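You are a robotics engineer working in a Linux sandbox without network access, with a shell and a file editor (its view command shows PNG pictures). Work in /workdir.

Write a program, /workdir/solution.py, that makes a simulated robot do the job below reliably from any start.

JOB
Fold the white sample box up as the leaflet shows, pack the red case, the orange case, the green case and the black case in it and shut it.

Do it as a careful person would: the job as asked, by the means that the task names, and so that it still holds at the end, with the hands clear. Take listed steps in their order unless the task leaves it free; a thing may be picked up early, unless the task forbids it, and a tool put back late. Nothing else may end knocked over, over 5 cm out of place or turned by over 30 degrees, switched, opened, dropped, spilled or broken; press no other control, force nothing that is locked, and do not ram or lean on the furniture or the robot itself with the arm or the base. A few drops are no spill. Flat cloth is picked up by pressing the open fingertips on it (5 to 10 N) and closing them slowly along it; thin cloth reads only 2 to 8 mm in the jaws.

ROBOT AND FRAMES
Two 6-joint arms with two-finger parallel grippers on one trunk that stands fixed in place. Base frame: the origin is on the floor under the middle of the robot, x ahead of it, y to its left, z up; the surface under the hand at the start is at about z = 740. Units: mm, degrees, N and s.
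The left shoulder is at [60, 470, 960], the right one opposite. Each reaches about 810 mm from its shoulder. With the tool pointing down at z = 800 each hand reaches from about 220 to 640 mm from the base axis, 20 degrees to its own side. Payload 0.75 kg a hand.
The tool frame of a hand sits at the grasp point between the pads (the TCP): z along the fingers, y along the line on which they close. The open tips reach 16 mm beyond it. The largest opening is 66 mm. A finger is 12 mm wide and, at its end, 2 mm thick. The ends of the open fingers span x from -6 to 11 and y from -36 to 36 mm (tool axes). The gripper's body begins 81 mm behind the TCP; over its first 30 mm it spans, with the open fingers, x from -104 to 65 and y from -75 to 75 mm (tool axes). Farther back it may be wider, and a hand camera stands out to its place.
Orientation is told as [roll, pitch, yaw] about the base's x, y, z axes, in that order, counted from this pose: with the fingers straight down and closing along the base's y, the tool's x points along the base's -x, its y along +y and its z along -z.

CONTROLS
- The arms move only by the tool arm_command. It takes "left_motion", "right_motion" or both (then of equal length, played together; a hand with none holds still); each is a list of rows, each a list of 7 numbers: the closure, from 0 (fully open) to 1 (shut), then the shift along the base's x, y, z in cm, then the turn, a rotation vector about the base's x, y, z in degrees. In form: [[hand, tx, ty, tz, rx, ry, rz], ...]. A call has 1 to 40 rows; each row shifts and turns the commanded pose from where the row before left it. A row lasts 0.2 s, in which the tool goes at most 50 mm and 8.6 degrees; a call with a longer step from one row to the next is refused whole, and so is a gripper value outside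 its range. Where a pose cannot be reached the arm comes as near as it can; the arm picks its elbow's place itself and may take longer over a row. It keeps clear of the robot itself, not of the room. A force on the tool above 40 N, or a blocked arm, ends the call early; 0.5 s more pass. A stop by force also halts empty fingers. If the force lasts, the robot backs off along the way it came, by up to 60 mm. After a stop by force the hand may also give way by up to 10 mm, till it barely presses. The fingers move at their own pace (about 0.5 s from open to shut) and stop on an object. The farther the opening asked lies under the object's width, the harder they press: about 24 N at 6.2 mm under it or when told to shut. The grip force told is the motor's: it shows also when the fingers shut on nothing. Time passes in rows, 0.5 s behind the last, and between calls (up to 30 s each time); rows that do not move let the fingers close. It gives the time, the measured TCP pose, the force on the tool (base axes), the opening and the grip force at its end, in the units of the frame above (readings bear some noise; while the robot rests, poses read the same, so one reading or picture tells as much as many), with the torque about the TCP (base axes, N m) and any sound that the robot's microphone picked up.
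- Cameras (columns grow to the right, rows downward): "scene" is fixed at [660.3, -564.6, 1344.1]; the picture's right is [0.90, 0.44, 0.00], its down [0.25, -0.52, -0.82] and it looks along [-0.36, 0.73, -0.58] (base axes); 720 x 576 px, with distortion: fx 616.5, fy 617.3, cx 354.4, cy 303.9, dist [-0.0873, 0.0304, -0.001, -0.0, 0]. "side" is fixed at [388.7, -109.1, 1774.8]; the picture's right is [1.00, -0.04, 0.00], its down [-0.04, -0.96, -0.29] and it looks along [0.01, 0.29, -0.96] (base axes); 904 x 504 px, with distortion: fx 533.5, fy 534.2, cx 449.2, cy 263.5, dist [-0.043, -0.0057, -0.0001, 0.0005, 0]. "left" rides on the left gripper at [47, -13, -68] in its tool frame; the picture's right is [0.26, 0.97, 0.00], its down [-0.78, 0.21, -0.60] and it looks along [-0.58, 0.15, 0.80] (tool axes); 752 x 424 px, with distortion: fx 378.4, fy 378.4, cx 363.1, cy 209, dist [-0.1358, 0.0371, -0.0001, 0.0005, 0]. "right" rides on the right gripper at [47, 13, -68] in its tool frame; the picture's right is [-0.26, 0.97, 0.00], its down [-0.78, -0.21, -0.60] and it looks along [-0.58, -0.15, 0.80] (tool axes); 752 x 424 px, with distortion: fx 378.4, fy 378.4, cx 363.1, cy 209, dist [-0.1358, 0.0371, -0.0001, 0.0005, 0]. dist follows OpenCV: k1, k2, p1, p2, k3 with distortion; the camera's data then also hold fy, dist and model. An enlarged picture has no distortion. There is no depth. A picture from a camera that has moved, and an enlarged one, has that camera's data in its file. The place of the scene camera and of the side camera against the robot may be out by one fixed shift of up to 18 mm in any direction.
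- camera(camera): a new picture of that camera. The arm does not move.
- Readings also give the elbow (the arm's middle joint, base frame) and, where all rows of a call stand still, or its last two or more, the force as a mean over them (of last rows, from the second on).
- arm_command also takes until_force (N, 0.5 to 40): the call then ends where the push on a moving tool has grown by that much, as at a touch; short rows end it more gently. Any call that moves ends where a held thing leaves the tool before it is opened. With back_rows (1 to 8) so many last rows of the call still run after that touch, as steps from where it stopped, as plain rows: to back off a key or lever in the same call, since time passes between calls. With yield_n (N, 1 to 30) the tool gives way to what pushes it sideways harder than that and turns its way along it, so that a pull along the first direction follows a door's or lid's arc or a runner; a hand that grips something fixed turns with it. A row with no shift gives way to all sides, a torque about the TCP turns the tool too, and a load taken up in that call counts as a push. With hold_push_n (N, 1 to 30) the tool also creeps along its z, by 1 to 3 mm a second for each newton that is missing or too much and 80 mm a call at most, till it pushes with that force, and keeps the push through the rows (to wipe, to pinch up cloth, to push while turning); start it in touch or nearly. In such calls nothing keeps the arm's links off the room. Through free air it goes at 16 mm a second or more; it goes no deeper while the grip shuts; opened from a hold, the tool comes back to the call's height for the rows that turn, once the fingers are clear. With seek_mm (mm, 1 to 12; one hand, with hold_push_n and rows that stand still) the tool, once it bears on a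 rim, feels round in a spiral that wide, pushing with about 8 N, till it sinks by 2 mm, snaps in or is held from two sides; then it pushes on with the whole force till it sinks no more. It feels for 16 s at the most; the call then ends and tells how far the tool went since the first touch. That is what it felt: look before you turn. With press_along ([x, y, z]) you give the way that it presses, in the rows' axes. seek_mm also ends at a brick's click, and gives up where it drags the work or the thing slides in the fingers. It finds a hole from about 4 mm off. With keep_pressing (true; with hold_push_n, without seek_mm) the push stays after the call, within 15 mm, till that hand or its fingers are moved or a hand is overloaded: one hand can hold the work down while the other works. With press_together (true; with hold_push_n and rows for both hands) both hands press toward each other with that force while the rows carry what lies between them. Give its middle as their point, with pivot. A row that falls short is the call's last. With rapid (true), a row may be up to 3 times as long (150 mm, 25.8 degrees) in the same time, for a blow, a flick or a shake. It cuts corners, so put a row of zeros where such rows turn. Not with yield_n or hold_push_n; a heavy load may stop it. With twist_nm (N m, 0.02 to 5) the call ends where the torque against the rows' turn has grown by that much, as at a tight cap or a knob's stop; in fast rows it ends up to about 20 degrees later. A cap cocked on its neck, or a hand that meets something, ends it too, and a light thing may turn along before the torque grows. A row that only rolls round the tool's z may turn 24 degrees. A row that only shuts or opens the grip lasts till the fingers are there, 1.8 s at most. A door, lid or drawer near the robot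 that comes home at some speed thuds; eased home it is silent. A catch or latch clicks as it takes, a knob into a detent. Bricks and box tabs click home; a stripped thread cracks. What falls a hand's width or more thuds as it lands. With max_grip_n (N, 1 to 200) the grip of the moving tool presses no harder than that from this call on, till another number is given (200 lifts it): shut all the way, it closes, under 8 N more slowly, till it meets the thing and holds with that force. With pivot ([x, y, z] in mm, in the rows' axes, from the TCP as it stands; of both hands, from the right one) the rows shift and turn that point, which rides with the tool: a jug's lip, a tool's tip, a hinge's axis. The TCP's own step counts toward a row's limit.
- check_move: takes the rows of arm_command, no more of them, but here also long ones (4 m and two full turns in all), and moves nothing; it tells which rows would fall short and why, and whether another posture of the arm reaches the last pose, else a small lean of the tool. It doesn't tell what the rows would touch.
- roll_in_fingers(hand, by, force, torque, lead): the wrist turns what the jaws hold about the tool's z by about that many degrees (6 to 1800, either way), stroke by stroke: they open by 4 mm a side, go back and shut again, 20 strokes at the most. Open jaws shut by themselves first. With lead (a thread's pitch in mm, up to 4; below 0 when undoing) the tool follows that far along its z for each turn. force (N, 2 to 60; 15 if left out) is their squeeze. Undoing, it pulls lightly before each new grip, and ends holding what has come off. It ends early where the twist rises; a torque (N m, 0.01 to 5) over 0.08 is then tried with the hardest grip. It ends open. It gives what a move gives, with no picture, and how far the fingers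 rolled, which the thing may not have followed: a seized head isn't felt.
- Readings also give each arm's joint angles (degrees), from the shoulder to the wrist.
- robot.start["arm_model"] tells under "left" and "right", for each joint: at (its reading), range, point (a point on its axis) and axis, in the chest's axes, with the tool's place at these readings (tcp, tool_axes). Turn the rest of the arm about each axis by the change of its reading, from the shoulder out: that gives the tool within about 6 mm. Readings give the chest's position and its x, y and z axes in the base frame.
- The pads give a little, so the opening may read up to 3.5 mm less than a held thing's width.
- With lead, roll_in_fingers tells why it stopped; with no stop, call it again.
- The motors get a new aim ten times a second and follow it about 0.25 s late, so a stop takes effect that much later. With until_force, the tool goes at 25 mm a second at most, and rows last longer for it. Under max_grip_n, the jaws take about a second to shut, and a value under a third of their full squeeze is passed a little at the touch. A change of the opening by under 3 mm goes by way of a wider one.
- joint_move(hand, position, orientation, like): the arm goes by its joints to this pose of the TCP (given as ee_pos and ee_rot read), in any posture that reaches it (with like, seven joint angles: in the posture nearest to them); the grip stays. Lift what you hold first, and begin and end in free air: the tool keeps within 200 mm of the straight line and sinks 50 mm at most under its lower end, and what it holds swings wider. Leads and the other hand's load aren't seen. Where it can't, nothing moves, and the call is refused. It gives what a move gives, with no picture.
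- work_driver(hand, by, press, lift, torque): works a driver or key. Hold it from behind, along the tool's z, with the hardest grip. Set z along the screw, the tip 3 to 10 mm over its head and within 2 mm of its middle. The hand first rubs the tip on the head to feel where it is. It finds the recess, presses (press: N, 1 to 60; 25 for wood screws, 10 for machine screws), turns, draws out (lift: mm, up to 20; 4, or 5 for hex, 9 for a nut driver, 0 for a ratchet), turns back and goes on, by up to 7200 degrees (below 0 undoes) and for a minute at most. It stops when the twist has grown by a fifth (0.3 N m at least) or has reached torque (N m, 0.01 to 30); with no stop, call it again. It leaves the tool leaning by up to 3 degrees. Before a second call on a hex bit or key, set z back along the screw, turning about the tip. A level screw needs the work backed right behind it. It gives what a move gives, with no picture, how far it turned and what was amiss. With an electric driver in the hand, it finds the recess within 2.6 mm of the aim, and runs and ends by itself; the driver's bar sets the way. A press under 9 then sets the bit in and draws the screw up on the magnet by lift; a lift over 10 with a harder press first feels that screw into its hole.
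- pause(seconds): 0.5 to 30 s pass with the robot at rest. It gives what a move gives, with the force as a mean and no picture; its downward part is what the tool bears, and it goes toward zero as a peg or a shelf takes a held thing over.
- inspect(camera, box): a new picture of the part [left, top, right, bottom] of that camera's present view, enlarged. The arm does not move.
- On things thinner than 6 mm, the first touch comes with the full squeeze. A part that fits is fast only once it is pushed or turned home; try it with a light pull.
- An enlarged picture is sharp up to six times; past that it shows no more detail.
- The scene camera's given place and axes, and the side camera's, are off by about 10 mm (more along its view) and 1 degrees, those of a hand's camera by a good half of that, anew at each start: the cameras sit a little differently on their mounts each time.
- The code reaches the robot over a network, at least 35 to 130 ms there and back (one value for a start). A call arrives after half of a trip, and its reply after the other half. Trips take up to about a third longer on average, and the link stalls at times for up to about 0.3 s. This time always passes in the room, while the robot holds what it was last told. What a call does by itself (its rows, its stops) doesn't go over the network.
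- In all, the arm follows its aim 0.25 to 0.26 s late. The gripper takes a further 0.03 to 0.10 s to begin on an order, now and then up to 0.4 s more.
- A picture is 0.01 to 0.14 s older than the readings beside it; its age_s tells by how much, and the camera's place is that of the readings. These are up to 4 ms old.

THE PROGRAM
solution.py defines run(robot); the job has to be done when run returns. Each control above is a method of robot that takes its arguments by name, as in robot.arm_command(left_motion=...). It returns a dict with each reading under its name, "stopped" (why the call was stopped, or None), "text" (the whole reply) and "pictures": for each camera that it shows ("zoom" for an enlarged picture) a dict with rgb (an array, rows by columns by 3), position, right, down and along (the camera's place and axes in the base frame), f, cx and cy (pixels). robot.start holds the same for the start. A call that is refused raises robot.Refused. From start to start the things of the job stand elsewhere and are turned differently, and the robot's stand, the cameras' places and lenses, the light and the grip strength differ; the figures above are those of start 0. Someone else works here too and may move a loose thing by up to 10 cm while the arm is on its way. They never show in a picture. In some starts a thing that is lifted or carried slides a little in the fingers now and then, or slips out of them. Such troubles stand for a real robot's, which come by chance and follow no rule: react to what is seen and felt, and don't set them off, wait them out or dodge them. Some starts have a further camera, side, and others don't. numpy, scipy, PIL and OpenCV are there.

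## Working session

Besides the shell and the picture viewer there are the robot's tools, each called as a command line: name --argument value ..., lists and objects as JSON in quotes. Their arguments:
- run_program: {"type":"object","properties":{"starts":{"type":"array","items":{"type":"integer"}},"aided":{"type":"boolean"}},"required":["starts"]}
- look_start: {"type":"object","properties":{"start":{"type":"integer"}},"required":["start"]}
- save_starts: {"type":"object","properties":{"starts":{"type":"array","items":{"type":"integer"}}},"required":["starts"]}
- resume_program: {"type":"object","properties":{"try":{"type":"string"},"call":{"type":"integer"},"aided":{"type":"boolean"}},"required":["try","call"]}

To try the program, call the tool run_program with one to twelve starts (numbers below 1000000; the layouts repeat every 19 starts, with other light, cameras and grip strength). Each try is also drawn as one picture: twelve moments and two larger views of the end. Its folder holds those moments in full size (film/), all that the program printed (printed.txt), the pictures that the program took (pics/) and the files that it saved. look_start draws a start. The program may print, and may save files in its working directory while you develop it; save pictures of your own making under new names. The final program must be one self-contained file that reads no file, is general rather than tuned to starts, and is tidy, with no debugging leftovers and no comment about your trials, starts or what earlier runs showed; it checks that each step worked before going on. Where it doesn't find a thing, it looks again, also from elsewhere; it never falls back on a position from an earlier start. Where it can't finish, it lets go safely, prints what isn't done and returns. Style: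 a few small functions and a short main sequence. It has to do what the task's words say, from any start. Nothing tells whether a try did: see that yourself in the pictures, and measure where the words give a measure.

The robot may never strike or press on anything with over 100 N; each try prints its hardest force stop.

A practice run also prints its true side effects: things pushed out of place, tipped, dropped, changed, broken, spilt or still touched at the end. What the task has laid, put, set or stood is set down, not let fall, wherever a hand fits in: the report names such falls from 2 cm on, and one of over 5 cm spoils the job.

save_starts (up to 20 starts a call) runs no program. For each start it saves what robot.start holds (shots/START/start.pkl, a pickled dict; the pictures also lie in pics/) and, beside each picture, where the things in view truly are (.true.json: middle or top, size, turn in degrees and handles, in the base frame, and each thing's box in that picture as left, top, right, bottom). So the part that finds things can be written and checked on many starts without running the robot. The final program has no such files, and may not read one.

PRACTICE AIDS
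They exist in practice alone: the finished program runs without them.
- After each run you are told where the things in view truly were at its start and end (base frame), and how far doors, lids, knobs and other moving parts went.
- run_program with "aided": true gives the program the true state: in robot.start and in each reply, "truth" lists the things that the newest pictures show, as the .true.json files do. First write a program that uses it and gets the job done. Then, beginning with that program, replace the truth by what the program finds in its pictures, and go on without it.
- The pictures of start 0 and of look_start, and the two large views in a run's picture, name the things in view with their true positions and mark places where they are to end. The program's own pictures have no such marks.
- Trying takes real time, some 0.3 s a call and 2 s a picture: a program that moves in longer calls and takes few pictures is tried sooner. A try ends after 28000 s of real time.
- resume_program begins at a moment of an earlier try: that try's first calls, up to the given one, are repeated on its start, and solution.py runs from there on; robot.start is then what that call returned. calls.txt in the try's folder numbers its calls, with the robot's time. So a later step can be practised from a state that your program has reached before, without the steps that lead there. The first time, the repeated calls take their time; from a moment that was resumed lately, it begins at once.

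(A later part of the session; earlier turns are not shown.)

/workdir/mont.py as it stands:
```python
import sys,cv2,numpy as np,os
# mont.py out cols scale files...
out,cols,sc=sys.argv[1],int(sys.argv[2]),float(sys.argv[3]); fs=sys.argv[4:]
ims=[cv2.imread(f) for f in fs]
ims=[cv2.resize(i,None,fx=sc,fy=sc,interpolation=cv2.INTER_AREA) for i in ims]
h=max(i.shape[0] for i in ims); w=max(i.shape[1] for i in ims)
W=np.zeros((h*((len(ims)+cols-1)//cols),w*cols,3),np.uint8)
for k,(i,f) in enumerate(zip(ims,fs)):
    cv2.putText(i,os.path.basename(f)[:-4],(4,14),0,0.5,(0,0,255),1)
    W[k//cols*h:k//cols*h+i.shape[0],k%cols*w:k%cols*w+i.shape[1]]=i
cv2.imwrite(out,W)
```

run_program --starts '[92,94,77,76,97,98,101,110]' --aided true

```text
start 92: the program ran to its end; ended at 1163 s after 676 calls; force stops 7, the hardest at 40 N; side effects: none; picture: runs/075_start92/film.png
truly, at the start (base frame, mm): white sample box middle [431.0, 242.0, 741.0], turned 79.0 degrees; case middle [614.0, 90.0, 748.0], turned 28.0 degrees; white sample box inside top [429.0, 242.0, 743.0], turned 79.0 degrees; case middle [506.0, -109.0, 748.0], turned -69.0 degrees; case middle [591.0, -33.0, 748.0], turned 31.0 degrees; case middle [370.0, 59.0, 748.0], turned 150.0 degrees; white sample box back wall middle [342.0, 260.0, 741.0], turned to -0.0 degrees (shut 90.0, open 0.0); white sample box left back ear middle [321.0, 154.0, 741.0], turned to 0.0 degrees (shut 90.0, open 0.0); white sample box left side middle [409.0, 136.0, 741.0], turned to 0.0 degrees (shut 90.0, open 0.0); white sample box lid middle [258.0, 277.0, 741.0], turned to -0.0 degrees (shut 90.0, open 0.0); white sample box left lid wing middle [236.0, 181.0, 741.0], turned to 0.0 degrees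 (shut 90.0, open 0.0); white sample box right back ear middle [364.0, 366.0, 741.0], turned to 0.0 degrees (shut 90.0, open 0.0); white sample box front wall middle [520.0, 224.0, 741.0], turned to -0.0 degrees (shut 90.0, open 0.0); white sample box right side middle [452.0, 348.0, 741.0], turned to 0.0 degrees (shut 90.0, open 0.0); white sample box left front ear middle [500.0, 118.0, 741.0], turned to -0.0 degrees (shut 90.0, open 0.0); white sample box wall top middle [544.0, 219.0, 741.0], turned to -0.0 degrees (shut 90.0, open 0.0)
truly, at the end (base frame, mm): white sample box middle [432.0, 58.0, 741.0], turned 5.0 degrees; white sample box inside top [432.0, 60.0, 743.0], turned 5.0 degrees; box leaflet middle [530.0, 561.0, 873.0], turned -50.0 degrees; white sample box left back ear middle [364.0, 119.0, 763.0], turned to 89.3 degrees (shut 90.0, open 0.0); white sample box back wall middle [426.0, 128.0, 763.0], turned to 87.3 degrees (shut 90.0, open 0.0); white sample box right back ear middle [488.0, 129.0, 763.0], turned to 89.3 degrees (shut 90.0, open 0.0); white sample box lid middle [431.0, 65.0, 781.0], turned to 95.7 degrees (shut 90.0, open 0.0); white sample box left lid wing middle [350.0, 56.0, 765.0], turned to 90.9 degrees (shut 90.0, open 0.0); white sample box left side middle [346.0, 51.0, 763.0], turned to 89.7 degrees (shut 90.0, open 0.0); white sample box right lid wing middle [512.0, 70.0, 765.0], turned to 92.0 degrees (shut 90.0, open 0.0); white sample box right side middle [518.0, 66.0, 763.0], turned to 89.7 degrees (shut 90.0, open 0.0)
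truly, parts that move: white sample box back wall turns from 90 (shut) to 0 (open) degrees: -0 at the start, -0.6 to 90.6 on the way, 87.3 at the end; white sample box left back ear turns from 90 (shut) to 0 (open) degrees: 0 at the start, -56.8 to 151.8 on the way, 89.3 at the end; white sample box left side turns from 90 (shut) to 0 (open) degrees: 0 at the start, 0 to 153.9 on the way, 89.7 at the end; white sample box lid turns from 90 (shut) to 0 (open) degrees: -0 at the start, -0.4 to 95.7 on the way, 95.7 at the end; white sample box left lid wing turns from 90 (shut) to 0 (open) degrees: 0 at the start, 0 to 158.9 on the way, 90.9 at the end; white sample box right back ear turns from 90 (shut) to 0 (open) degrees: 0 at the start, -41.6 to 151.8 on the way, 89.3 at the end; white sample box front wall turns from 90 (shut) to 0 (open) degrees: -0 at the start, -0.2 to 90.6 on the way, 89.3 at the end; white sample box right side turns from 90 (shut) to 0 (open) degrees: 0 at the start, -0.3 to 149.5 on the way, 89.7 at the end
The box is folded, packed and shut.

start 94: the program ran to its end; ended at 1121 s after 645 calls; force stops 1, the hardest at 40 N; side effects: none; picture: runs/075_start94/film.png
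truly, at the start (base frame, mm): white sample box middle [404.0, 214.0, 741.0], turned 31.0 degrees; case middle [617.0, 96.0, 748.0], turned -80.0 degrees; white sample box inside top [403.0, 216.0, 743.0], turned 31.0 degrees; case middle [542.0, -77.0, 748.0], turned 33.0 degrees; case middle [657.0, -128.0, 748.0], turned 2.0 degrees; case middle [413.0, -58.0, 748.0], turned -4.0 degrees; white sample box left side middle [311.0, 158.0, 741.0], turned to 0.0 degrees (shut 90.0, open 0.0); white sample box back wall middle [356.0, 292.0, 741.0], turned to -0.0 degrees (shut 90.0, open 0.0); white sample box front wall middle [451.0, 137.0, 741.0], turned to -0.0 degrees (shut 90.0, open 0.0); white sample box left back ear middle [265.0, 235.0, 741.0], turned to 0.0 degrees (shut 90.0, open 0.0); white sample box left front ear middle [360.0, 79.0, 741.0], turned to -0.0 degrees (shut 90.0, open 0.0); white sample box wall top middle [464.0, 116.0, 741.0], turned to -0.0 degrees (shut 90.0, open 0.0); white sample box right side middle [496.0, 271.0, 741.0], turned to 0.0 degrees (shut 90.0, open 0.0); white sample box inner wall middle [477.0, 95.0, 741.0], turned to 0.0 degrees (shut 90.0, open 0.0); white sample box right back ear middle [449.0, 347.0, 741.0], turned to 0.0 degrees (shut 90.0, open 0.0); white sample box right front ear middle [544.0, 191.0, 741.0], turned to -0.0 degrees (shut 90.0, open 0.0)
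truly, at the end (base frame, mm): white sample box middle [440.0, 49.0, 741.0], turned 3.0 degrees; white sample box inside top [440.0, 51.0, 743.0], turned 3.0 degrees; box leaflet middle [632.0, 420.0, 873.0], turned -51.0 degrees; white sample box left back ear middle [374.0, 112.0, 763.0], turned to 89.3 degrees (shut 90.0, open 0.0); white sample box back wall middle [436.0, 119.0, 763.0], turned to 87.2 degrees (shut 90.0, open 0.0); white sample box left lid wing middle [357.0, 50.0, 765.0], turned to 87.8 degrees (shut 90.0, open 0.0); white sample box lid middle [439.0, 56.0, 781.0], turned to 95.7 degrees (shut 90.0, open 0.0); white sample box left side middle [353.0, 44.0, 763.0], turned to 89.7 degrees (shut 90.0, open 0.0)
truly, parts that move: white sample box left side turns from 90 (shut) to 0 (open) degrees: 0 at the start, 0 to 147.9 on the way, 89.7 at the end; white sample box back wall turns from 90 (shut) to 0 (open) degrees: -0 at the start, -1.2 to 90.6 on the way, 87.2 at the end; white sample box front wall turns from 90 (shut) to 0 (open) degrees: -0 at the start, -0.2 to 90.5 on the way, 89.3 at the end; white sample box left back ear turns from 90 (shut) to 0 (open) degrees: 0 at the start, -26.5 to 152.3 on the way, 89.3 at the end; white sample box left front ear turns from 90 (shut) to 0 (open) degrees: -0 at the start, -26.3 to 144.8 on the way, 89.5 at the end; white sample box wall top turns from 90 (shut) to 0 (open) degrees: -0 at the start, -0 to 89.5 on the way, 89.3 at the end; white sample box right side turns from 90 (shut) to 0 (open) degrees: 0 at the start, 0 to 143.2 on the way, 89.7 at the end; white sample box inner wall turns from 90 (shut) to 0 (open) degrees: 0 at the start, -6.2 to 107.4 on the way, 89.8 at the end
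The box is folded, packed and shut.

start 77: the program ran to its end; ended at 1213 s after 701 calls; force stops 1, the hardest at 40 N; side effects: none; picture: runs/075_start77/film.png
truly, at the start (base frame, mm): white sample box middle [389.0, 82.0, 741.0], turned -12.0 degrees; case middle [350.0, -318.0, 748.0], turned -83.0 degrees; white sample box inside top [390.0, 84.0, 743.0], turned -12.0 degrees; case middle [487.0, -347.0, 748.0], turned 65.0 degrees; case middle [564.0, -251.0, 748.0], turned 138.0 degrees; case middle [295.0, -387.0, 748.0], turned 80.0 degrees; white sample box front wall middle [371.0, -7.0, 741.0], turned to -0.0 degrees (shut 90.0, open 0.0); white sample box wall top middle [366.0, -31.0, 741.0], turned to -0.0 degrees (shut 90.0, open 0.0); white sample box inner wall middle [361.0, -55.0, 741.0], turned to 0.0 degrees (shut 90.0, open 0.0); white sample box left front ear middle [265.0, 13.0, 741.0], turned to -0.0 degrees (shut 90.0, open 0.0); white sample box right front ear middle [476.0, -31.0, 741.0], turned to -0.0 degrees (shut 90.0, open 0.0); white sample box left side middle [283.0, 104.0, 741.0], turned to 0.0 degrees (shut 90.0, open 0.0); white sample box right side middle [495.0, 60.0, 741.0], turned to 0.0 degrees (shut 90.0, open 0.0); white sample box back wall middle [408.0, 171.0, 741.0], turned to -0.0 degrees (shut 90.0, open 0.0); white sample box left back ear middle [302.0, 192.0, 741.0], turned to 0.0 degrees (shut 90.0, open 0.0); white sample box right back ear middle [513.0, 149.0, 741.0], turned to 0.0 degrees (shut 90.0, open 0.0)
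truly, at the end (base frame, mm): white sample box middle [431.0, 52.0, 741.0], turned 7.0 degrees; white sample box inside top [431.0, 54.0, 743.0], turned 7.0 degrees; white sample box left back ear middle [362.0, 111.0, 763.0], turned to 89.3 degrees (shut 90.0, open 0.0); white sample box back wall middle [423.0, 122.0, 763.0], turned to 87.3 degrees (shut 90.0, open 0.0); white sample box right back ear middle [485.0, 125.0, 763.0], turned to 89.3 degrees (shut 90.0, open 0.0); white sample box lid middle [430.0, 59.0, 781.0], turned to 95.6 degrees (shut 90.0, open 0.0); white sample box left lid wing middle [349.0, 48.0, 765.0], turned to 89.0 degrees (shut 90.0, open 0.0); white sample box left side middle [345.0, 42.0, 763.0], turned to 89.8 degrees (shut 90.0, open 0.0); white sample box right lid wing middle [511.0, 67.0, 765.0], turned to 92.9 degrees (shut 90.0, open 0.0); white sample box right side middle [517.0, 63.0, 763.0], turned to 89.7 degrees (shut 90.0, open 0.0)
truly, parts that move: white sample box front wall turns from 90 (shut) to 0 (open) degrees: -0 at the start, -0.3 to 89.9 on the way, 89.3 at the end; white sample box wall top turns from 90 (shut) to 0 (open) degrees: -0 at the start, -0 to 96.5 on the way, 86.3 at the end; white sample box inner wall turns from 90 (shut) to 0 (open) degrees: 0 at the start, -7 to 108.8 on the way, 92.7 at the end; white sample box left front ear turns from 90 (shut) to 0 (open) degrees: -0 at the start, -30.6 to 147.4 on the way, 89.5 at the end; white sample box right front ear turns from 90 (shut) to 0 (open) degrees: -0 at the start, -8.2 to 146.6 on the way, 89.5 at the end; white sample box left side turns from 90 (shut) to 0 (open) degrees: 0 at the start, 0 to 149.4 on the way, 89.8 at the end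; white sample box right side turns from 90 (shut) to 0 (open) degrees: 0 at the start, 0 to 138.2 on the way, 89.7 at the end; white sample box back wall turns from 90 (shut) to 0 (open) degrees: -0 at the start, -0.5 to 90.6 on the way, 87.3 at the end
The box is folded, packed and shut.

start 76: the program ran to its end; ended at 1024 s after 549 calls; force stops 2, the hardest at 40 N; side effects: none; picture: runs/075_start76/film.png
truly, at the start (base frame, mm): white sample box middle [357.0, 299.0, 741.0], turned 34.0 degrees; case middle [430.0, -50.0, 748.0], turned 120.0 degrees; white sample box inside top [356.0, 301.0, 743.0], turned 34.0 degrees; case middle [616.0, 78.0, 748.0], turned -78.0 degrees; case middle [488.0, -157.0, 748.0], turned 27.0 degrees; case middle [350.0, 34.0, 748.0], turned 108.0 degrees; white sample box left front ear middle [319.0, 162.0, 741.0], turned to -0.0 degrees (shut 90.0, open 0.0); white sample box back wall middle [306.0, 374.0, 741.0], turned to -0.0 degrees (shut 90.0, open 0.0); white sample box right side middle [446.0, 360.0, 741.0], turned to 0.0 degrees (shut 90.0, open 0.0); white sample box front wall middle [407.0, 224.0, 741.0], turned to -0.0 degrees (shut 90.0, open 0.0); box leaflet middle [552.0, 486.0, 873.0], turned -47.0 degrees; white sample box right back ear middle [395.0, 434.0, 741.0], turned to 0.0 degrees (shut 90.0, open 0.0); white sample box left side middle [267.0, 238.0, 741.0], turned to 0.0 degrees (shut 90.0, open 0.0); white sample box wall top middle [421.0, 203.0, 741.0], turned to -0.0 degrees (shut 90.0, open 0.0); white sample box inner wall middle [435.0, 183.0, 741.0], turned to 0.0 degrees (shut 90.0, open 0.0); white sample box right front ear middle [498.0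, 283.0, 741.0], turned to -0.0 degrees (shut 90.0, open 0.0)
truly, at the end (base frame, mm): white sample box middle [429.0, 58.0, 741.0], turned 9.0 degrees; white sample box inside top [429.0, 60.0, 743.0], turned 9.0 degrees; box leaflet middle [568.0, 493.0, 873.0], turned -50.0 degrees; white sample box left back ear middle [358.0, 114.0, 763.0], turned to 89.3 degrees (shut 90.0, open 0.0); white sample box back wall middle [419.0, 127.0, 763.0], turned to 87.3 degrees (shut 90.0, open 0.0); white sample box right back ear middle [481.0, 133.0, 763.0], turned to 89.3 degrees (shut 90.0, open 0.0); white sample box lid middle [428.0, 65.0, 781.0], turned to 95.7 degrees (shut 90.0, open 0.0); white sample box left lid wing middle [347.0, 51.0, 765.0], turned to 90.2 degrees (shut 90.0, open 0.0); white sample box left side middle [343.0, 45.0, 763.0], turned to 89.7 degrees (shut 90.0, open 0.0); white sample box right lid wing middle [509.0, 75.0, 765.0], turned to 92.8 degrees (shut 90.0, open 0.0); white sample box right side middle [515.0, 71.0, 763.0], turned to 89.7 degrees (shut 90.0, open 0.0)
truly, parts that move: white sample box left front ear turns from 90 (shut) to 0 (open) degrees: -0 at the start, -62 to 149.7 on the way, 89.5 at the end; white sample box back wall turns from 90 (shut) to 0 (open) degrees: -0 at the start, -0.1 to 90.6 on the way, 87.3 at the end; white sample box right side turns from 90 (shut) to 0 (open) degrees: 0 at the start, 0 to 139.2 on the way, 89.7 at the end; white sample box front wall turns from 90 (shut) to 0 (open) degrees: -0 at the start, -0.2 to 89.9 on the way, 89.3 at the end; white sample box right back ear turns from 90 (shut) to 0 (open) degrees: 0 at the start, -10.1 to 152.9 on the way, 89.3 at the end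; white sample box left side turns from 90 (shut) to 0 (open) degrees: 0 at the start, 0 to 155.3 on the way, 89.7 at the end; white sample box wall top turns from 90 (shut) to 0 (open) degrees: -0 at the start, -0.2 to 90.4 on the way, 89.3 at the end; white sample box inner wall turns from 90 (shut) to 0 (open) degrees: 0 at the start, -3 to 108.5 on the way, 89.8 at the end
The box is folded, packed and shut.

start 97: the program ran to its end; ended at 1050 s after 589 calls; force stops 1, the hardest at 40 N; side effects: none; picture: runs/075_start97/film.png
truly, at the start (base frame, mm): white sample box middle [395.0, 187.0, 741.0], turned 58.0 degrees; case middle [609.0, 96.0, 748.0], turned -73.0 degrees; white sample box inside top [394.0, 188.0, 743.0], turned 58.0 degrees; case middle [322.0, 13.0, 748.0], turned -127.0 degrees; case middle [440.0, -96.0, 748.0], turned -160.0 degrees; case middle [579.0, -37.0, 748.0], turned 42.0 degrees; white sample box back wall middle [318.0, 235.0, 741.0], turned to -0.0 degrees (shut 90.0, open 0.0); white sample box left front ear middle [418.0, 47.0, 741.0], turned to -0.0 degrees (shut 90.0, open 0.0); white sample box right back ear middle [375.0, 326.0, 741.0], turned to 0.0 degrees (shut 90.0, open 0.0); white sample box right side middle [452.0, 279.0, 741.0], turned to 0.0 degrees (shut 90.0, open 0.0); white sample box lid middle [245.0, 279.0, 741.0], turned to 0.0 degrees (shut 90.0, open 0.0); white sample box left back ear middle [262.0, 142.0, 741.0], turned to 0.0 degrees (shut 90.0, open 0.0); white sample box left side middle [339.0, 95.0, 741.0], turned to 0.0 degrees (shut 90.0, open 0.0); white sample box front wall middle [473.0, 140.0, 741.0], turned to -0.0 degrees (shut 90.0, open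 0.0); white sample box right lid wing middle [294.0, 364.0, 741.0], turned to 0.0 degrees (shut 90.0, open 0.0); white sample box left lid wing middle [191.0, 197.0, 741.0], turned to 0.0 degrees (shut 90.0, open 0.0)
truly, at the end (base frame, mm): white sample box middle [435.0, 53.0, 741.0], turned 6.0 degrees; white sample box inside top [435.0, 54.0, 743.0], turned 6.0 degrees; box leaflet middle [441.0, 577.0, 873.0], turned -51.0 degrees; white sample box left back ear middle [366.0, 112.0, 763.0], turned to 89.4 degrees (shut 90.0, open 0.0); white sample box back wall middle [428.0, 122.0, 763.0], turned to 87.2 degrees (shut 90.0, open 0.0); white sample box lid middle [434.0, 60.0, 782.0], turned to 95.2 degrees (shut 90.0, open 0.0); white sample box left lid wing middle [353.0, 49.0, 766.0], turned to 88.8 degrees (shut 90.0, open 0.0); white sample box left side middle [349.0, 44.0, 763.0], turned to 89.6 degrees (shut 90.0, open 0.0)
truly, parts that move: white sample box back wall turns from 90 (shut) to 0 (open) degrees: -0 at the start, -0.5 to 90.6 on the way, 87.2 at the end; white sample box left front ear turns from 90 (shut) to 0 (open) degrees: -0 at the start, -8.1 to 146.8 on the way, 89.5 at the end; white sample box right back ear turns from 90 (shut) to 0 (open) degrees: 0 at the start, -13.9 to 151.1 on the way, 89.3 at the end; white sample box right side turns from 90 (shut) to 0 (open) degrees: 0 at the start, 0 to 141 on the way, 89.6 at the end; white sample box lid turns from 90 (shut) to 0 (open) degrees: 0 at the start, -0.3 to 95.3 on the way, 95.2 at the end; white sample box left back ear turns from 90 (shut) to 0 (open) degrees: 0 at the start, -8 to 150.2 on the way, 89.4 at the end; white sample box left side turns from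 90 (shut) to 0 (open) degrees: 0 at the start, 0 to 138.2 on the way, 89.6 at the end; white sample box front wall turns from 90 (shut) to 0 (open) degrees: -0 at the start, -0.2 to 90.4 on the way, 89.3 at the end
The box is folded, packed and shut.

start 98: the program ran to its end; ended at 1136 s after 664 calls; force stops 4, the hardest at 40 N; side effects: none; picture: runs/075_start98/film.png
truly, at the start (base frame, mm): white sample box middle [343.0, 183.0, 741.0], turned 60.0 degrees; case middle [511.0, -56.0, 748.0], turned 40.0 degrees; white sample box inside top [342.0, 184.0, 743.0], turned 60.0 degrees; case middle [595.0, 125.0, 748.0], turned -33.0 degrees; case middle [413.0, -26.0, 748.0], turned 163.0 degrees; case middle [576.0, -194.0, 748.0], turned 42.0 degrees; white sample box left front ear middle [369.0, 43.0, 741.0], turned to -0.0 degrees (shut 90.0, open 0.0); white sample box left side middle [289.0, 90.0, 741.0], turned to 0.0 degrees (shut 90.0, open 0.0); white sample box front wall middle [422.0, 137.0, 741.0], turned to -0.0 degrees (shut 90.0, open 0.0); white sample box back wall middle [265.0, 229.0, 741.0], turned to -0.0 degrees (shut 90.0, open 0.0); white sample box left back ear middle [211.0, 136.0, 741.0], turned to 0.0 degrees (shut 90.0, open 0.0); white sample box wall top middle [443.0, 124.0, 741.0], turned to -0.0 degrees (shut 90.0, open 0.0); white sample box inner wall middle [464.0, 112.0, 741.0], turned to 0.0 degrees (shut 90.0, open 0.0); white sample box right side middle [398.0, 276.0, 741.0], turned to 0.0 degrees (shut 90.0, open 0.0); white sample box right back ear middle [321.0, 322.0, 741.0], turned to 0.0 degrees (shut 90.0, open 0.0); white sample box right front ear middle [478.0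, 229.0, 741.0], turned to -0.0 degrees (shut 90.0, open 0.0)
truly, at the end (base frame, mm): white sample box middle [437.0, 52.0, 741.0], turned 0.0 degrees; white sample box inside top [437.0, 54.0, 743.0], turned 0.0 degrees; box leaflet middle [548.0, 448.0, 873.0], turned -46.0 degrees; white sample box left back ear middle [375.0, 118.0, 763.0], turned to 89.3 degrees (shut 90.0, open 0.0); white sample box back wall middle [437.0, 122.0, 763.0], turned to 87.3 degrees (shut 90.0, open 0.0); white sample box right back ear middle [499.0, 118.0, 763.0], turned to 89.3 degrees (shut 90.0, open 0.0); white sample box left lid wing middle [355.0, 57.0, 765.0], turned to 89.0 degrees (shut 90.0, open 0.0); white sample box left side middle [351.0, 51.0, 763.0], turned to 89.7 degrees (shut 90.0, open 0.0); white sample box lid middle [437.0, 59.0, 781.0], turned to 95.7 degrees (shut 90.0, open 0.0)
truly, parts that move: white sample box left front ear turns from 90 (shut) to 0 (open) degrees: -0 at the start, -55.1 to 148.4 on the way, 89.5 at the end; white sample box left side turns from 90 (shut) to 0 (open) degrees: 0 at the start, 0 to 153.2 on the way, 89.7 at the end; white sample box front wall turns from 90 (shut) to 0 (open) degrees: -0 at the start, -0.2 to 90 on the way, 89.3 at the end; white sample box back wall turns from 90 (shut) to 0 (open) degrees: -0 at the start, -0.4 to 90.6 on the way, 87.3 at the end; white sample box left back ear turns from 90 (shut) to 0 (open) degrees: 0 at the start, -55.1 to 150.4 on the way, 89.3 at the end; white sample box wall top turns from 90 (shut) to 0 (open) degrees: -0 at the start, -0.1 to 94.9 on the way, 93.8 at the end; white sample box inner wall turns from 90 (shut) to 0 (open) degrees: 0 at the start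, -1.2 to 109.8 on the way, 85.2 at the end; white sample box right side turns from 90 (shut) to 0 (open) degrees: 0 at the start, 0 to 151 on the way, 89.7 at the end
The box is folded, packed and shut.

start 101: the program ran to its end; ended at 1143 s after 648 calls; force stops 2, the hardest at 40 N; side effects: none; picture: runs/075_start101/film.png
truly, at the start (base frame, mm): white sample box middle [390.0, 14.0, 741.0], turned -5.0 degrees; case middle [427.0, -227.0, 748.0], turned -140.0 degrees; white sample box inside top [390.0, 16.0, 743.0], turned -5.0 degrees; case middle [335.0, -212.0, 748.0], turned 93.0 degrees; case middle [512.0, -283.0, 748.0], turned 143.0 degrees; case middle [295.0, -300.0, 748.0], turned 108.0 degrees; white sample box left side middle [282.0, 24.0, 741.0], turned to 0.0 degrees (shut 90.0, open 0.0); white sample box front wall middle [382.0, -76.0, 741.0], turned to -0.0 degrees (shut 90.0, open 0.0); white sample box left front ear middle [274.0, -69.0, 741.0], turned to -0.0 degrees (shut 90.0, open 0.0); white sample box back wall middle [398.0, 104.0, 741.0], turned to -0.0 degrees (shut 90.0, open 0.0); white sample box wall top middle [380.0, -101.0, 741.0], turned to -0.0 degrees (shut 90.0, open 0.0); white sample box left back ear middle [291.0, 113.0, 741.0], turned to 0.0 degrees (shut 90.0, open 0.0); white sample box inner wall middle [377.0, -126.0, 741.0], turned to 0.0 degrees (shut 90.0, open 0.0); white sample box right side middle [498.0, 4.0, 741.0], turned to 0.0 degrees (shut 90.0, open 0.0); white sample box right front ear middle [489.0, -88.0, 741.0], turned to -0.0 degrees (shut 90.0, open 0.0); white sample box right back ear middle [506.0, 94.0, 741.0], turned to 0.0 degrees (shut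 90.0, open 0.0)
truly, at the end (base frame, mm): white sample box middle [417.0, 55.0, 741.0], turned 8.0 degrees; white sample box inside top [417.0, 57.0, 743.0], turned 8.0 degrees; white sample box back wall middle [406.0, 125.0, 763.0], turned to 87.3 degrees (shut 90.0, open 0.0); white sample box left back ear middle [346.0, 112.0, 763.0], turned to 89.3 degrees (shut 90.0, open 0.0); white sample box lid middle [416.0, 62.0, 781.0], turned to 95.7 degrees (shut 90.0, open 0.0); white sample box left lid wing middle [334.0, 48.0, 765.0], turned to 88.3 degrees (shut 90.0, open 0.0); white sample box left side middle [331.0, 43.0, 763.0], turned to 89.7 degrees (shut 90.0, open 0.0); white sample box right lid wing middle [496.0, 72.0, 765.0], turned to 92.8 degrees (shut 90.0, open 0.0); white sample box right side middle [502.0, 68.0, 763.0], turned to 89.7 degrees (shut 90.0, open 0.0)
truly, parts that move: white sample box left side turns from 90 (shut) to 0 (open) degrees: 0 at the start, 0 to 145.2 on the way, 89.7 at the end; white sample box front wall turns from 90 (shut) to 0 (open) degrees: -0 at the start, -0.4 to 90.2 on the way, 89.4 at the end; white sample box left front ear turns from 90 (shut) to 0 (open) degrees: -0 at the start, -26.2 to 147.3 on the way, 89.5 at the end; white sample box back wall turns from 90 (shut) to 0 (open) degrees: -0 at the start, -0.4 to 90.6 on the way, 87.3 at the end; white sample box wall top turns from 90 (shut) to 0 (open) degrees: -0 at the start, -0 to 97.2 on the way, 83 at the end; white sample box left back ear turns from 90 (shut) to 0 (open) degrees: 0 at the start, -26.2 to 143.6 on the way, 89.3 at the end; white sample box inner wall turns from 90 (shut) to 0 (open) degrees: 0 at the start, -5.5 to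 101.8 on the way, 96 at the end; white sample box right side turns from 90 (shut) to 0 (open) degrees: 0 at the start, 0 to 148.6 on the way, 89.7 at the end
The box is folded, packed and shut.

start 110: the program ran to its end; ended at 1440 s after 805 calls; force stops 2, the hardest at 40 N; side effects: none; picture: runs/075_start110/film.png
truly, at the start (base frame, mm): white sample box middle [459.0, 81.0, 741.0], turned 148.0 degrees; case middle [240.0, -319.0, 748.0], turned 108.0 degrees; white sample box inside top [459.0, 80.0, 743.0], turned 148.0 degrees; case middle [373.0, -274.0, 748.0], turned -25.0 degrees; case middle [469.0, -395.0, 748.0], turned -134.0 degrees; case middle [360.0, -401.0, 748.0], turned 115.0 degrees; white sample box right lid wing middle [281.0, -17.0, 741.0], turned to 0.0 degrees (shut 90.0, open 0.0); white sample box lid middle [365.0, -67.0, 741.0], turned to 0.0 degrees (shut 90.0, open 0.0); white sample box right back ear middle [320.0, 63.0, 741.0], turned to 0.0 degrees (shut 90.0, open 0.0); white sample box lid flap middle [322.0, -136.0, 741.0], turned to 0.0 degrees (shut 90.0, open 0.0); white sample box back wall middle [411.0, 5.0, 741.0], turned to -0.0 degrees (shut 90.0, open 0.0); white sample box right side middle [368.0, 139.0, 741.0], turned to 0.0 degrees (shut 90.0, open 0.0); white sample box left lid wing middle [446.0, -122.0, 741.0], turned to 0.0 degrees (shut 90.0, open 0.0); white sample box left back ear middle [502.0, -52.0, 741.0], turned to 0.0 degrees (shut 90.0, open 0.0); white sample box left side middle [551.0, 23.0, 741.0], turned to 0.0 degrees (shut 90.0, open 0.0); white sample box right front ear middle [418.0, 218.0, 741.0], turned to -0.0 degrees (shut 90.0, open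 0.0)
truly, at the end (base frame, mm): white sample box middle [415.0, 38.0, 741.0], turned 5.0 degrees; white sample box left back ear middle [346.0, 98.0, 763.0], turned to 89.2 degrees (shut 90.0, open 0.0); white sample box back wall middle [408.0, 108.0, 763.0], turned to 86.6 degrees (shut 90.0, open 0.0); white sample box right back ear middle [471.0, 109.0, 764.0], turned to 89.2 degrees (shut 90.0, open 0.0); white sample box lid middle [414.0, 46.0, 790.0], turned to 88.7 degrees (shut 90.0, open 0.0); white sample box left lid wing middle [332.0, 34.0, 774.0], turned to 88.8 degrees (shut 90.0, open 0.0); white sample box left front ear middle [361.0, -33.0, 764.0], turned to 89.5 degrees (shut 90.0, open 0.0); white sample box wall top middle [421.0, -28.0, 785.0], turned to 76.3 degrees (shut 90.0, open 0.0); white sample box left side middle [328.0, 30.0, 763.0], turned to 88.6 degrees (shut 90.0, open 0.0); white sample box front wall middle [421.0, -31.0, 763.0], turned to 89.5 degrees (shut 90.0, open 0.0); white sample box lid flap middle [420.0, -19.0, 778.0], turned to 89.4 degrees (shut 90.0, open 0.0); white sample box inner wall middle [420.0, -24.0, 765.0], turned to 102.4 degrees (shut 90.0, open 0.0)
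truly, parts that move: white sample box right lid wing turns from 90 (shut) to 0 (open) degrees: 0 at the start, 0 to 155 on the way, 90.6 at the end; white sample box lid turns from 90 (shut) to 0 (open) degrees: 0 at the start, -0.3 to 88.7 on the way, 88.7 at the end; white sample box right back ear turns from 90 (shut) to 0 (open) degrees: 0 at the start, -22.4 to 145.5 on the way, 89.2 at the end; white sample box lid flap turns from 90 (shut) to 0 (open) degrees: 0 at the start, 0 to 132 on the way, 89.4 at the end; white sample box back wall turns from 90 (shut) to 0 (open) degrees: -0 at the start, -0.6 to 90.6 on the way, 86.6 at the end; white sample box right side turns from 90 (shut) to 0 (open) degrees: 0 at the start, 0 to 143.7 on the way, 88.5 at the end; white sample box left lid wing turns from 90 (shut) to 0 (open) degrees: 0 at the start, 0 to 156.8 on the way, 88.8 at the end; white sample box left back ear turns from 90 (shut) to 0 (open) degrees: 0 at the start, -12.9 to 151 on the way, 89.2 at the end
The box is folded, packed and shut.
```

```bash
cd /workdir; for d in runs/075_*; do echo == $d; grep -E 'CHEAT|FAIL|LOCKED' $d/log.txt | cut -c1-230; done
```

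```text
== runs/075_start101
[135 311s] CHEAT  ['back ear-', 'side-'] T(380 218 741 y7 t0) s+=75 s-=76 fe-=-11 be+=87 be-=60
[141 326s] FAIL the left arm was stopped in row 30 (left hand): the force on the tool passed its limit at 40 N (the readings are from after the stop); the commanded pose is now the measured one
[309 615s] LOCKED 1 True
[348 665s] CHEAT  ['rim'] T(372 162 741 y24 t0) s+=90 s-=90 fe+=90 fe-=90 be+=85 be-=75 F=89 rim=95 in=84
[532 966s] FAIL the left arm was stopped in row 13 (left hand): the force on the tool passed its limit at 40 N (the readings are from after the stop); the commanded pose is now the measured one
== runs/075_start110
[133 292s] FAIL the left arm was stopped in row 18 (left hand): the force on the tool passed its limit at 40 N (the readings are from after the stop); the commanded pose is now the measured one
[340 697s] CHEAT ['rim'] T(351 43 741 y44 t0) s+=84 s-=82 fe+=83 fe-=84 be+=77 be-=86 F=51 rim=21 in=71
[431 820s] LOCKED 0 True
[690 1256s] FAIL the left arm was stopped in row 14 (left hand): the force on the tool passed its limit at 40 N (the readings are from after the stop); the commanded pose is now the measured one
== runs/075_start76
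[260 561s] LOCKED 0 True
[416 800s] FAIL the left arm was stopped in row 3 (left hand): the force on the tool passed its limit at 40 N (the readings are from after the stop); the commanded pose is now the measured one
[437 855s] FAIL the left arm was stopped in row 14 (left hand): the force on the tool passed its limit at 40 N (the readings are from after the stop); the commanded pose is now the measured one
== runs/075_start77
[170 346s] CHEAT  ['back ear-'] T(349 173 741 y-34 t0) s+=81 s-=84 fe+=83 fe-=-13 be+=87 be-=60 F=1
[261 523s] CHEAT ['back ear-'] T(374 155 741 y21 t0) s+=81 s-=88 fe+=83 fe-=85 be+=87 be-=86 rim=14 in=-1
[304 601s] CHEAT ['front ear+'] T(377 163 741 y20 t0) s+=81 s-=88 fe+=84 fe-=86 be+=83 be-=86 F=52 rim=55 in=46
[337 643s] LOCKED 0 True
[532 932s] FAIL the left arm was stopped in row 3 (left hand): the force on the tool passed its limit at 40 N (the readings are from after the stop); the commanded pose is now the measured one
[636 1142s] CHEAT ['back ear+'] T(431 55 741 y6 t0) s+=89 s-=90 fe+=90 fe-=90 be+=87 be-=86 F=89 rim=86 in=93 flap=49
== runs/075_start92
[134 310s] FAIL the left arm was stopped in row 19 (left hand): the force on the tool passed its limit at 40 N (the readings are from after the stop); the commanded pose is now the measured one
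[166 367s] FAIL the left arm was stopped in row 19 (left hand): the force on the tool passed its limit at 40 N (the readings are from after the stop); the commanded pose is now the measured one
[250 526s] FAIL the right arm was stopped in row 38 (right hand): the force on the tool passed its limit at 40 N (the readings are from after the stop); the commanded pose is now the measured one
[269 551s] CHEAT ['rim'] T(380 186 741 y45 t0) s+=85 s-=87 fe+=84 fe-=84 be+=87 be-=87 F=31 rim=29 in=6
[271 560s] FAIL the right arm was stopped in row 26 (right hand): the force on the tool passed its limit at 40 N (the readings are from after the stop); the commanded pose is now the measured one
[292 593s] FAIL the right arm was stopped in row 27 (right hand): the force on the tool passed its limit at 40 N (the readings are from after the stop); the commanded pose is now the measured one
[301 603s] CHEAT  ['rim'] T(371 194 741 y44 t0) s+=84 s-=85 fe+=84 fe-=84 be+=87 be-=87 F=33 rim=29 in=6
[351 664s] LOCKED 0 True
[528 923s] FAIL the left arm was stopped in row 3 (left hand): the force on the tool passed its limit at 40 N (the readings are from after the stop); the commanded pose is now the measured one
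[550 976s] FAIL the left arm was stopped in row 14 (left hand): the force on the tool passed its limit at 40 N (the readings are from after the stop); the commanded pose is now the measured one
[610 1083s] CHEAT  ['rim'] T(432 64 741 y6 t0) s-=90 fe-=90 be+=88 be-=88 rim=93 bk=35 w+=92 w-=91 flap=55
[616 1095s] CHEAT ['inner'] T(432 64 741 y6 t0) s+=90 s-=90 fe+=90 fe-=90 be+=88 be-=88 F=89 rim=93 in=86 flap=55
== runs/075_start94
[154 354s] CHEAT  ['front ear-'] T(385 210 742 y20 t0) s+=73 s-=84 fe+=82 fe-=65 be+=87 be-=87
[277 573s] LOCKED 0 True
[454 852s] FAIL the left arm was stopped in row 13 (left hand): the force on the tool passed its limit at 40 N (the readings are from after the stop); the commanded pose is now the measured one
[579 1044s] CHEAT  ['lid', 'flap'] T(440 50 741 y4 t0) s+=89 s-=89 be+=89 be-=89 rim=89 bk=85 lid=79 w+=92 w-=88 flap=87
== runs/075_start97
[112 224s] CHEAT  ['side+'] T(370 215 741 y58 t0) s+=76 s-=81 fe+=83 be+=-1 in=1
[282 557s] LOCKED 0 True
[475 876s] FAIL the left arm was stopped in row 14 (left hand): the force on the tool passed its limit at 40 N (the readings are from after the stop); the commanded pose is now the measured one
== runs/075_start98
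[32 60s] FAIL the left arm was stopped in row 1 (left hand): the force on the tool passed its limit at 40 N (the readings are from after the stop); the commanded pose is now the measured one
[177 386s] FAIL the left arm was stopped in row 18 (left hand): the force on the tool passed its limit at 40 N (the readings are from after the stop); the commanded pose is now the measured one
[317 625s] LOCKED 0 True
[406 725s] CHEAT  ['rim'] T(368 193 741 y44 t0) s+=90 s-=90 fe+=90 fe-=90 be+=81 be-=86 F=89 rim=95 in=84
```

View /workdir/runs/075_start110/film.png

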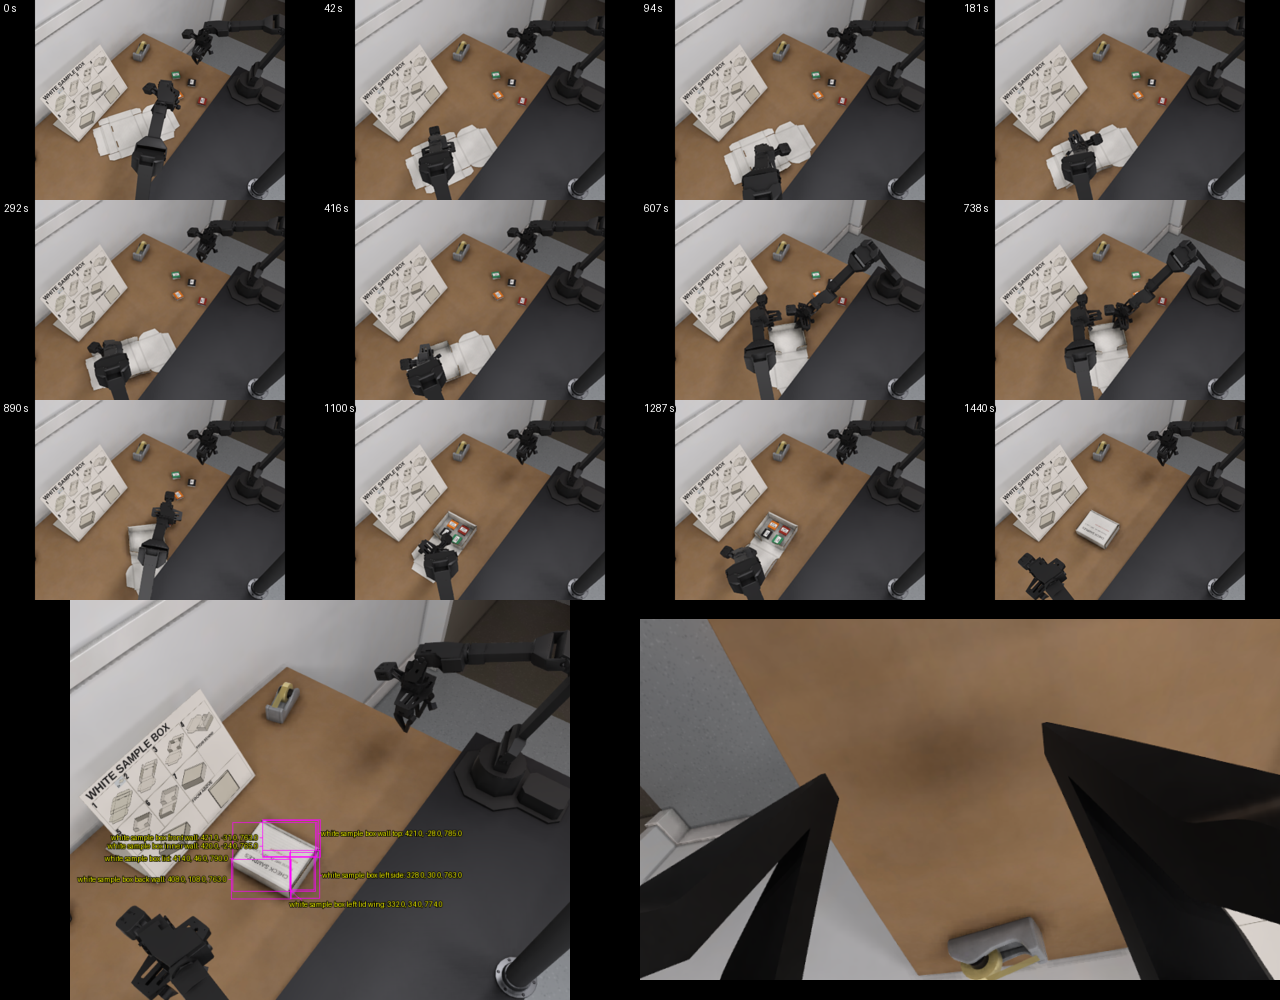

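```bash
cd /workdir && tail -42 runs/075_start110/log.txt | cut -c1-200; echo; tail -26 runs/075_start76/log.txt | cut -c1-200; ls runs/075_start110/dbg | tail -22 | tr '\n' ' '
```

```text
[699 1268s]   closed [ -1.4 -20.5   0.9] [-3. 10. 16.]
[699 1268s]   held inside 20.7 w 56.7 sq 8
[700 1276s]   part 62 [ -3.7 -15.3   1.5] w 42.4/49.3 sq 0
[704 1282s] look left 0.77 E(427 55 y7)  | T(415 53 741 y7 t0) s+=89 s-=89 be+=75 be-=86 rim=81 w+=91 w-=89 flap=21
[704 1282s] fold flap 22 1
[707 1287s]   land [  0.7 -28.7   1. ] in 27.6 [10. -4. 17.]
[708 1288s]   closed [  0.3 -28.    1.6] [-0.  2. 18.]
[708 1288s]   held inside 27.1 w 60.9 sq 10
[709 1295s]   part 100 [ -3.3 -18.5   2.3] w 32.2/39.7 sq 0
[713 1302s] look left 0.82 E(430 50 y7)  | T(417 48 741 y7 t0) s+=89 s-=89 be+=75 be-=86 rim=81 w+=91 w-=89 flap=52
[715 1309s]   adrift right [-3.5  3.3  5.   0.7 -0.5  0.1]
[716 1309s]   reset [ 1.5  3.6 14.6  1.  -0.9  0.1]
[719 1313s] anchor tip [ 38.5 -10.8  18.6] err [ 0.5 -1.8 -0.4] f [14. 14. 15.] w 0.1 22.4
[723 1326s] lift tip [-83.9  77.9 111.5] err [-1.4 -0.2 -4.2] f [-14.  23.  -3.] w 1.8 33.5
[725 1326s] snap lift T(416 38 743 y7 t1) s+=88 fe+=90 be+=86 be-=86 F=90 rim=77 in=102 bk=57 lid=25 w-=90
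[731 1346s] rest tip [-78.6 145.6 171.8] err [ 3.9 -0.2  1.9] f [ -1.   2. -10.] w 35.7 0.1
[733 1346s] snap rest T(414 43 741 y5 t0) s+=88 fe+=90 be+=84 F=90 rim=77 in=102 bk=27 lid=10 w-=89 flap=52
[738 1355s] look left 0.69 E(426 44 y5) be+~74 | T(414 43 741 y5 t0) s+=88 s-=89 be+=84 be-=87 rim=77 bk=27 lid=10 w+=91 w-=89 flap=52
[739 1359s] tuck 3.9 1 50 [ 91.5 270. ]
[741 1366s] look right 0.38 E(423 40 y4) be+~74 | T(414 43 741 y5 t0) s+=88 s-=89 fe+=90 fe-=90 be+=84 be-=87 F=90 rim=77 in=102 flap=52
[746 1375s] o5 tip [-9.  98.8 64. ] err [ 3.  -0.3  2.6] f [-10.   7.   7.] w 66.2 0.1
[748 1375s] snap o5 T(414 47 741 y5 t0) fe+=90 fe-=90 be+=88 be-=88 F=90 rim=77 in=102 bk=72 lid=34 w-=89
[751 1380s] over tip [-11.2  47.5  48.5] err [0. 0. 0.] f [-7. 12.  4.] w 60.7 2.7
[753 1380s] snap over T(414 45 742 y6 t0) fe+=91 fe-=90 be+=90 be-=90 F=90 rim=76 in=102 bk=91 lid=67 flap=52
[756 1384s] t5 tip [-13.1 -80.4  90.2] err [-1.1 -0.4 -1.8] f [14. 10. -8.] w 0.3 26.5
[758 1384s] snap t5 T(410 37 741 y7 t0) fe-=90 be+=90 be-=90 F=90 rim=76 in=102 bk=91 lid=65 w-=89 flap=52
[764 1390s] t tip [-13.7 -49.8  67.9] err [0. 0. 0.] f [-3. -5. -9.] w 0.3 25.4
[766 1390s] snap t T(417 39 741 y7 t0) fe-=90 be+=89 be-=89 F=90 rim=76 in=102 bk=84 lid=72 w-=89 flap=127
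[771 1396s] t tip [-12.4 -52.2  57.3] err [-0.4  0.3 -2.7] f [-4. -3. -8.] w 0.3 25.7
[773 1396s] snap t T(415 41 741 y6 t0) fe+=90 fe-=90 be+=89 be-=89 F=90 rim=76 in=102 bk=85 lid=78 flap=119
[777 1400s] t tip [-14.6 -54.9  46.2] err [-2.6 -1.4 -4.8] f [14.  8. -3.] w 0.3 25.9
[779 1400s] snap t T(416 40 741 y5 t0) fe+=90 fe-=90 be+=89 be-=89 F=90 rim=76 in=102 bk=86 lid=79 flap=120
[780 1402s] tucked tip [-11.7  43.3  43. ] err [0. 0. 0.] f [-13.  14.   5.] w 60.5 0.7
[782 1402s] snap tucked T(416 39 741 y5 t0) s+=88 s-=89 be+=89 be-=89 rim=76 bk=88 lid=77 w+=91 w-=89 flap=94
[783 1405s] home tip [-12.1  41.6  35.5] err [-0.  -2.3  4.2] f [ 6. -5. 18.] w 61.0 2.6
[785 1405s] snap home T(416 38 741 y5 t0) s+=88 s-=89 be+=90 be-=89 rim=76 bk=88 lid=88 w+=91 w-=89 flap=90
[788 1422s] up tip [-13.7 101.  171.6] err [-1.7 -1.5  0.2] f [ 3. -1. -5.] w 65.3 0.1
[790 1422s] snap up T(415 38 741 y5 t0) fe+=90 fe-=90 be-=89 F=90 rim=76 in=102 bk=87 lid=89 w-=89 flap=89
[795 1433s] strip [17.5 17.8 18.8 19.6 20.3] table 18 80 T(415 38 741 y5 t0) s-=89 fe-=90 be+=89 be-=89 rim=76 bk=87 lid=89 w+=91 w-=89 flap=89
[798 1433s] end tip [-82.3 105.5 213.8] err [ 0.8  0.2 -2.6] f [  9. -12.   1.] w 65.3 0.1
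[800 1433s] snap end T(415 38 741 y5 t0) s-=89 fe-=90 be+=89 be-=89 rim=76 in=102 bk=87 lid=89 w+=91 w-=89 flap=89
[805 1440s] END

[481 943s] snap rest T(428 59 741 y9 t0) s+=89 fe+=90 fe-=90 be+=88 F=89 rim=89 in=90 w-=90 flap=56
[486 952s] look left 0.72 E(430 57 y8) w-~96 rim~78 | T(428 59 741 y9 t0) s+=89 s-=89 be+=88 be-=86 rim=89 bk=36 w+=94 w-=90 flap=56
[487 955s] tuck 2.5 -1 45 [ 91.8 268.2]
[489 959s] look right 0.67 E(432 59 y8) rim~78 in~98 | T(428 59 741 y9 t0) s+=89 s-=89 fe+=90 fe-=90 be+=88 be-=86 F=89 rim=89 in=90 flap=56
[495 969s] o5 tip [-10.2  99.4  59.7] err [ 1.8  0.3 -1.8] f [-9.  8.  5.] w 65.8 0.1
[497 969s] snap o5 T(428 56 741 y9 t0) fe+=90 fe-=90 be+=89 be-=89 F=89 rim=89 in=90 bk=81 lid=6 w-=90
[499 972s] over tip [-12.4  45.8  49. ] err [-0.4 -0.3  0.1] f [-6.  7.  5.] w 60.2 0.1
[501 972s] snap over T(429 53 741 y8 t0) fe+=90 fe-=90 be+=90 be-=90 F=89 rim=89 in=90 bk=91 lid=64 flap=56
[503 975s] t5 tip [-11.  -80.2  90.5] err [ 1.  -0.2 -1.5] f [-14. -12.   3.] w 0.0 17.7
[505 975s] snap t5 T(428 52 741 y9 t0) fe-=90 be+=90 be-=90 F=89 rim=89 in=90 bk=91 lid=63 w-=90 flap=56
[511 982s] t tip [ -9.3 -52.6  69. ] err [0. 0. 0.] f [19.  9. -1.] w 0.0 17.3
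[513 982s] snap t T(429 56 741 y8 t0) fe-=90 be+=89 be-=89 F=89 rim=89 in=90 bk=84 lid=73 w-=90 flap=111
[516 985s] t tip [-12.3 -52.5  61. ] err [-0.3 -0.   1. ] f [3. 0. 6.] w 0.0 17.2
[518 985s] snap t T(429 60 741 y7 t0) fe+=90 fe-=90 be+=89 be-=89 F=89 rim=89 in=90 bk=89 lid=74 flap=104
[521 988s] t tip [-11.5 -53.6  50. ] err [ 0.5 -0.1 -1. ] f [-13. -14.   6.] w 0.0 17.1
[523 988s] snap t T(430 59 741 y8 t0) fe+=90 fe-=90 be+=89 be-=89 F=89 rim=89 in=90 bk=86 lid=80 flap=108
[524 991s] tucked tip [-11.1  45.   42.1] err [0.9 0.9 0.1] f [-12.  13.   6.] w 60.7 0.2
[526 991s] snap tucked T(430 58 741 y8 t0) s+=89 s-=89 be+=89 be-=89 rim=89 bk=86 lid=81 w+=93 w-=90 flap=91
[527 993s] home tip [-13.2  45.1  28.9] err [-1.2  1.3 -2.4] f [10. -7. 14.] w 61.6 2.3
[529 993s] snap home T(430 58 741 y8 t0) s+=90 s-=90 be+=90 be-=90 rim=89 bk=87 lid=96 w+=93 w-=90 flap=84
[532 1010s] up tip [-10.3 102.4 173.1] err [ 1.7 -0.1  1.8] f [ 4. -4. -5.] w 65.2 0.0
[534 1010s] snap up T(429 58 741 y9 t0) fe+=90 fe-=90 be+=89 be-=89 F=89 rim=89 in=90 bk=87 lid=96 flap=84
[539 1018s] strip [18.6 20.  21.2 22.3 22.7] table 21 80 T(429 58 741 y9 t0) s-=90 fe-=90 be+=89 be-=89 rim=89 in=90 bk=87 lid=96 w-=90 flap=84
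[542 1018s] end tip [-85.  116.2 215.9] err [-1.1 -0.5 -0.1] f [  9. -11.   2.] w 65.2 0.0
[544 1018s] snap end T(429 58 741 y9 t0) s-=90 be+=89 be-=89 rim=89 in=90 bk=87 lid=96 w+=93 w-=90 flap=84
[549 1024s] END
741_right.jpg 747_zo5.jpg 748_yo5.jpg 752_zover.jpg 753_yover.jpg 757_zt5.jpg 758_yt5.jpg 765_zt.jpg 766_yt.jpg 772_zt.jpg 773_yt.jpg 778_zt.jpg 779_yt.jpg 781_ztucked.jpg 782_ytucked.jpg 784_zhome.jpg 785_yhome.jpg 789_zup.jpg 790_yup.jpg 795_strip.jpg 799_zend.jpg 800_yend.jpg 
```

```bash
cd /workdir && python3 mont.py v/m.png 3 .8 runs/075_start110/raw/{713,738,741}_*.jpg runs/075_start110/dbg/{725_ylift,733_yrest,800_yend}.jpg; grep -E 'put|carry' runs/075_start110/log.txt | cut -c1-150
```

```text
[431 820s] carry red right [ 238.8 -321.4] tilt 25 [ 330. -100.]
[451 844s] carry red right [ 237.4 -220.1] tilt 45 [ 330. -100.]
[468 873s]   put 45.1 33.1 [ 0.6  0.6 -0.9]
[470 875s] carry red left [ 330. -100.] tilt 15 [346.8  19.4]
[486 898s]   put 44.7 32.6 [-0.1 -0.1  0.6]
[492 904s] carry orange right [ 385.9 -271.2] tilt 0 [ 330. -100.]
[506 922s]   put 45.0 26.5 [0.9 2.9 0.1]
[508 925s] carry orange left [ 330. -100.] tilt 15 [393.7  69.1]
[526 948s]   put 45.3 26.9 [ 1.2 -0.6 -0.2]
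[532 952s] carry green right [ 482.5 -390. ] tilt 0 [410. -40.]
[546 972s]   put 44.6 32.4 [-0.1 -0.7 -0.5]
[548 975s] carry green left [410. -40.] tilt 10 [306.9  65.6]
[562 996s]   put 44.8 26.4 [-0.7  0.1  1.2]
[568 1001s] carry black right [ 373.1 -397.2] tilt 0 [430. -20.]
[582 1024s]   put 44.9 26.6 [-2.2  0.5 -2.6]
[584 1027s] carry black left [430. -20.] tilt 10 [355.8 113. ]
[599 1048s]   put 45.0 32.6 [ 2.4 -1.3  6.6]
```

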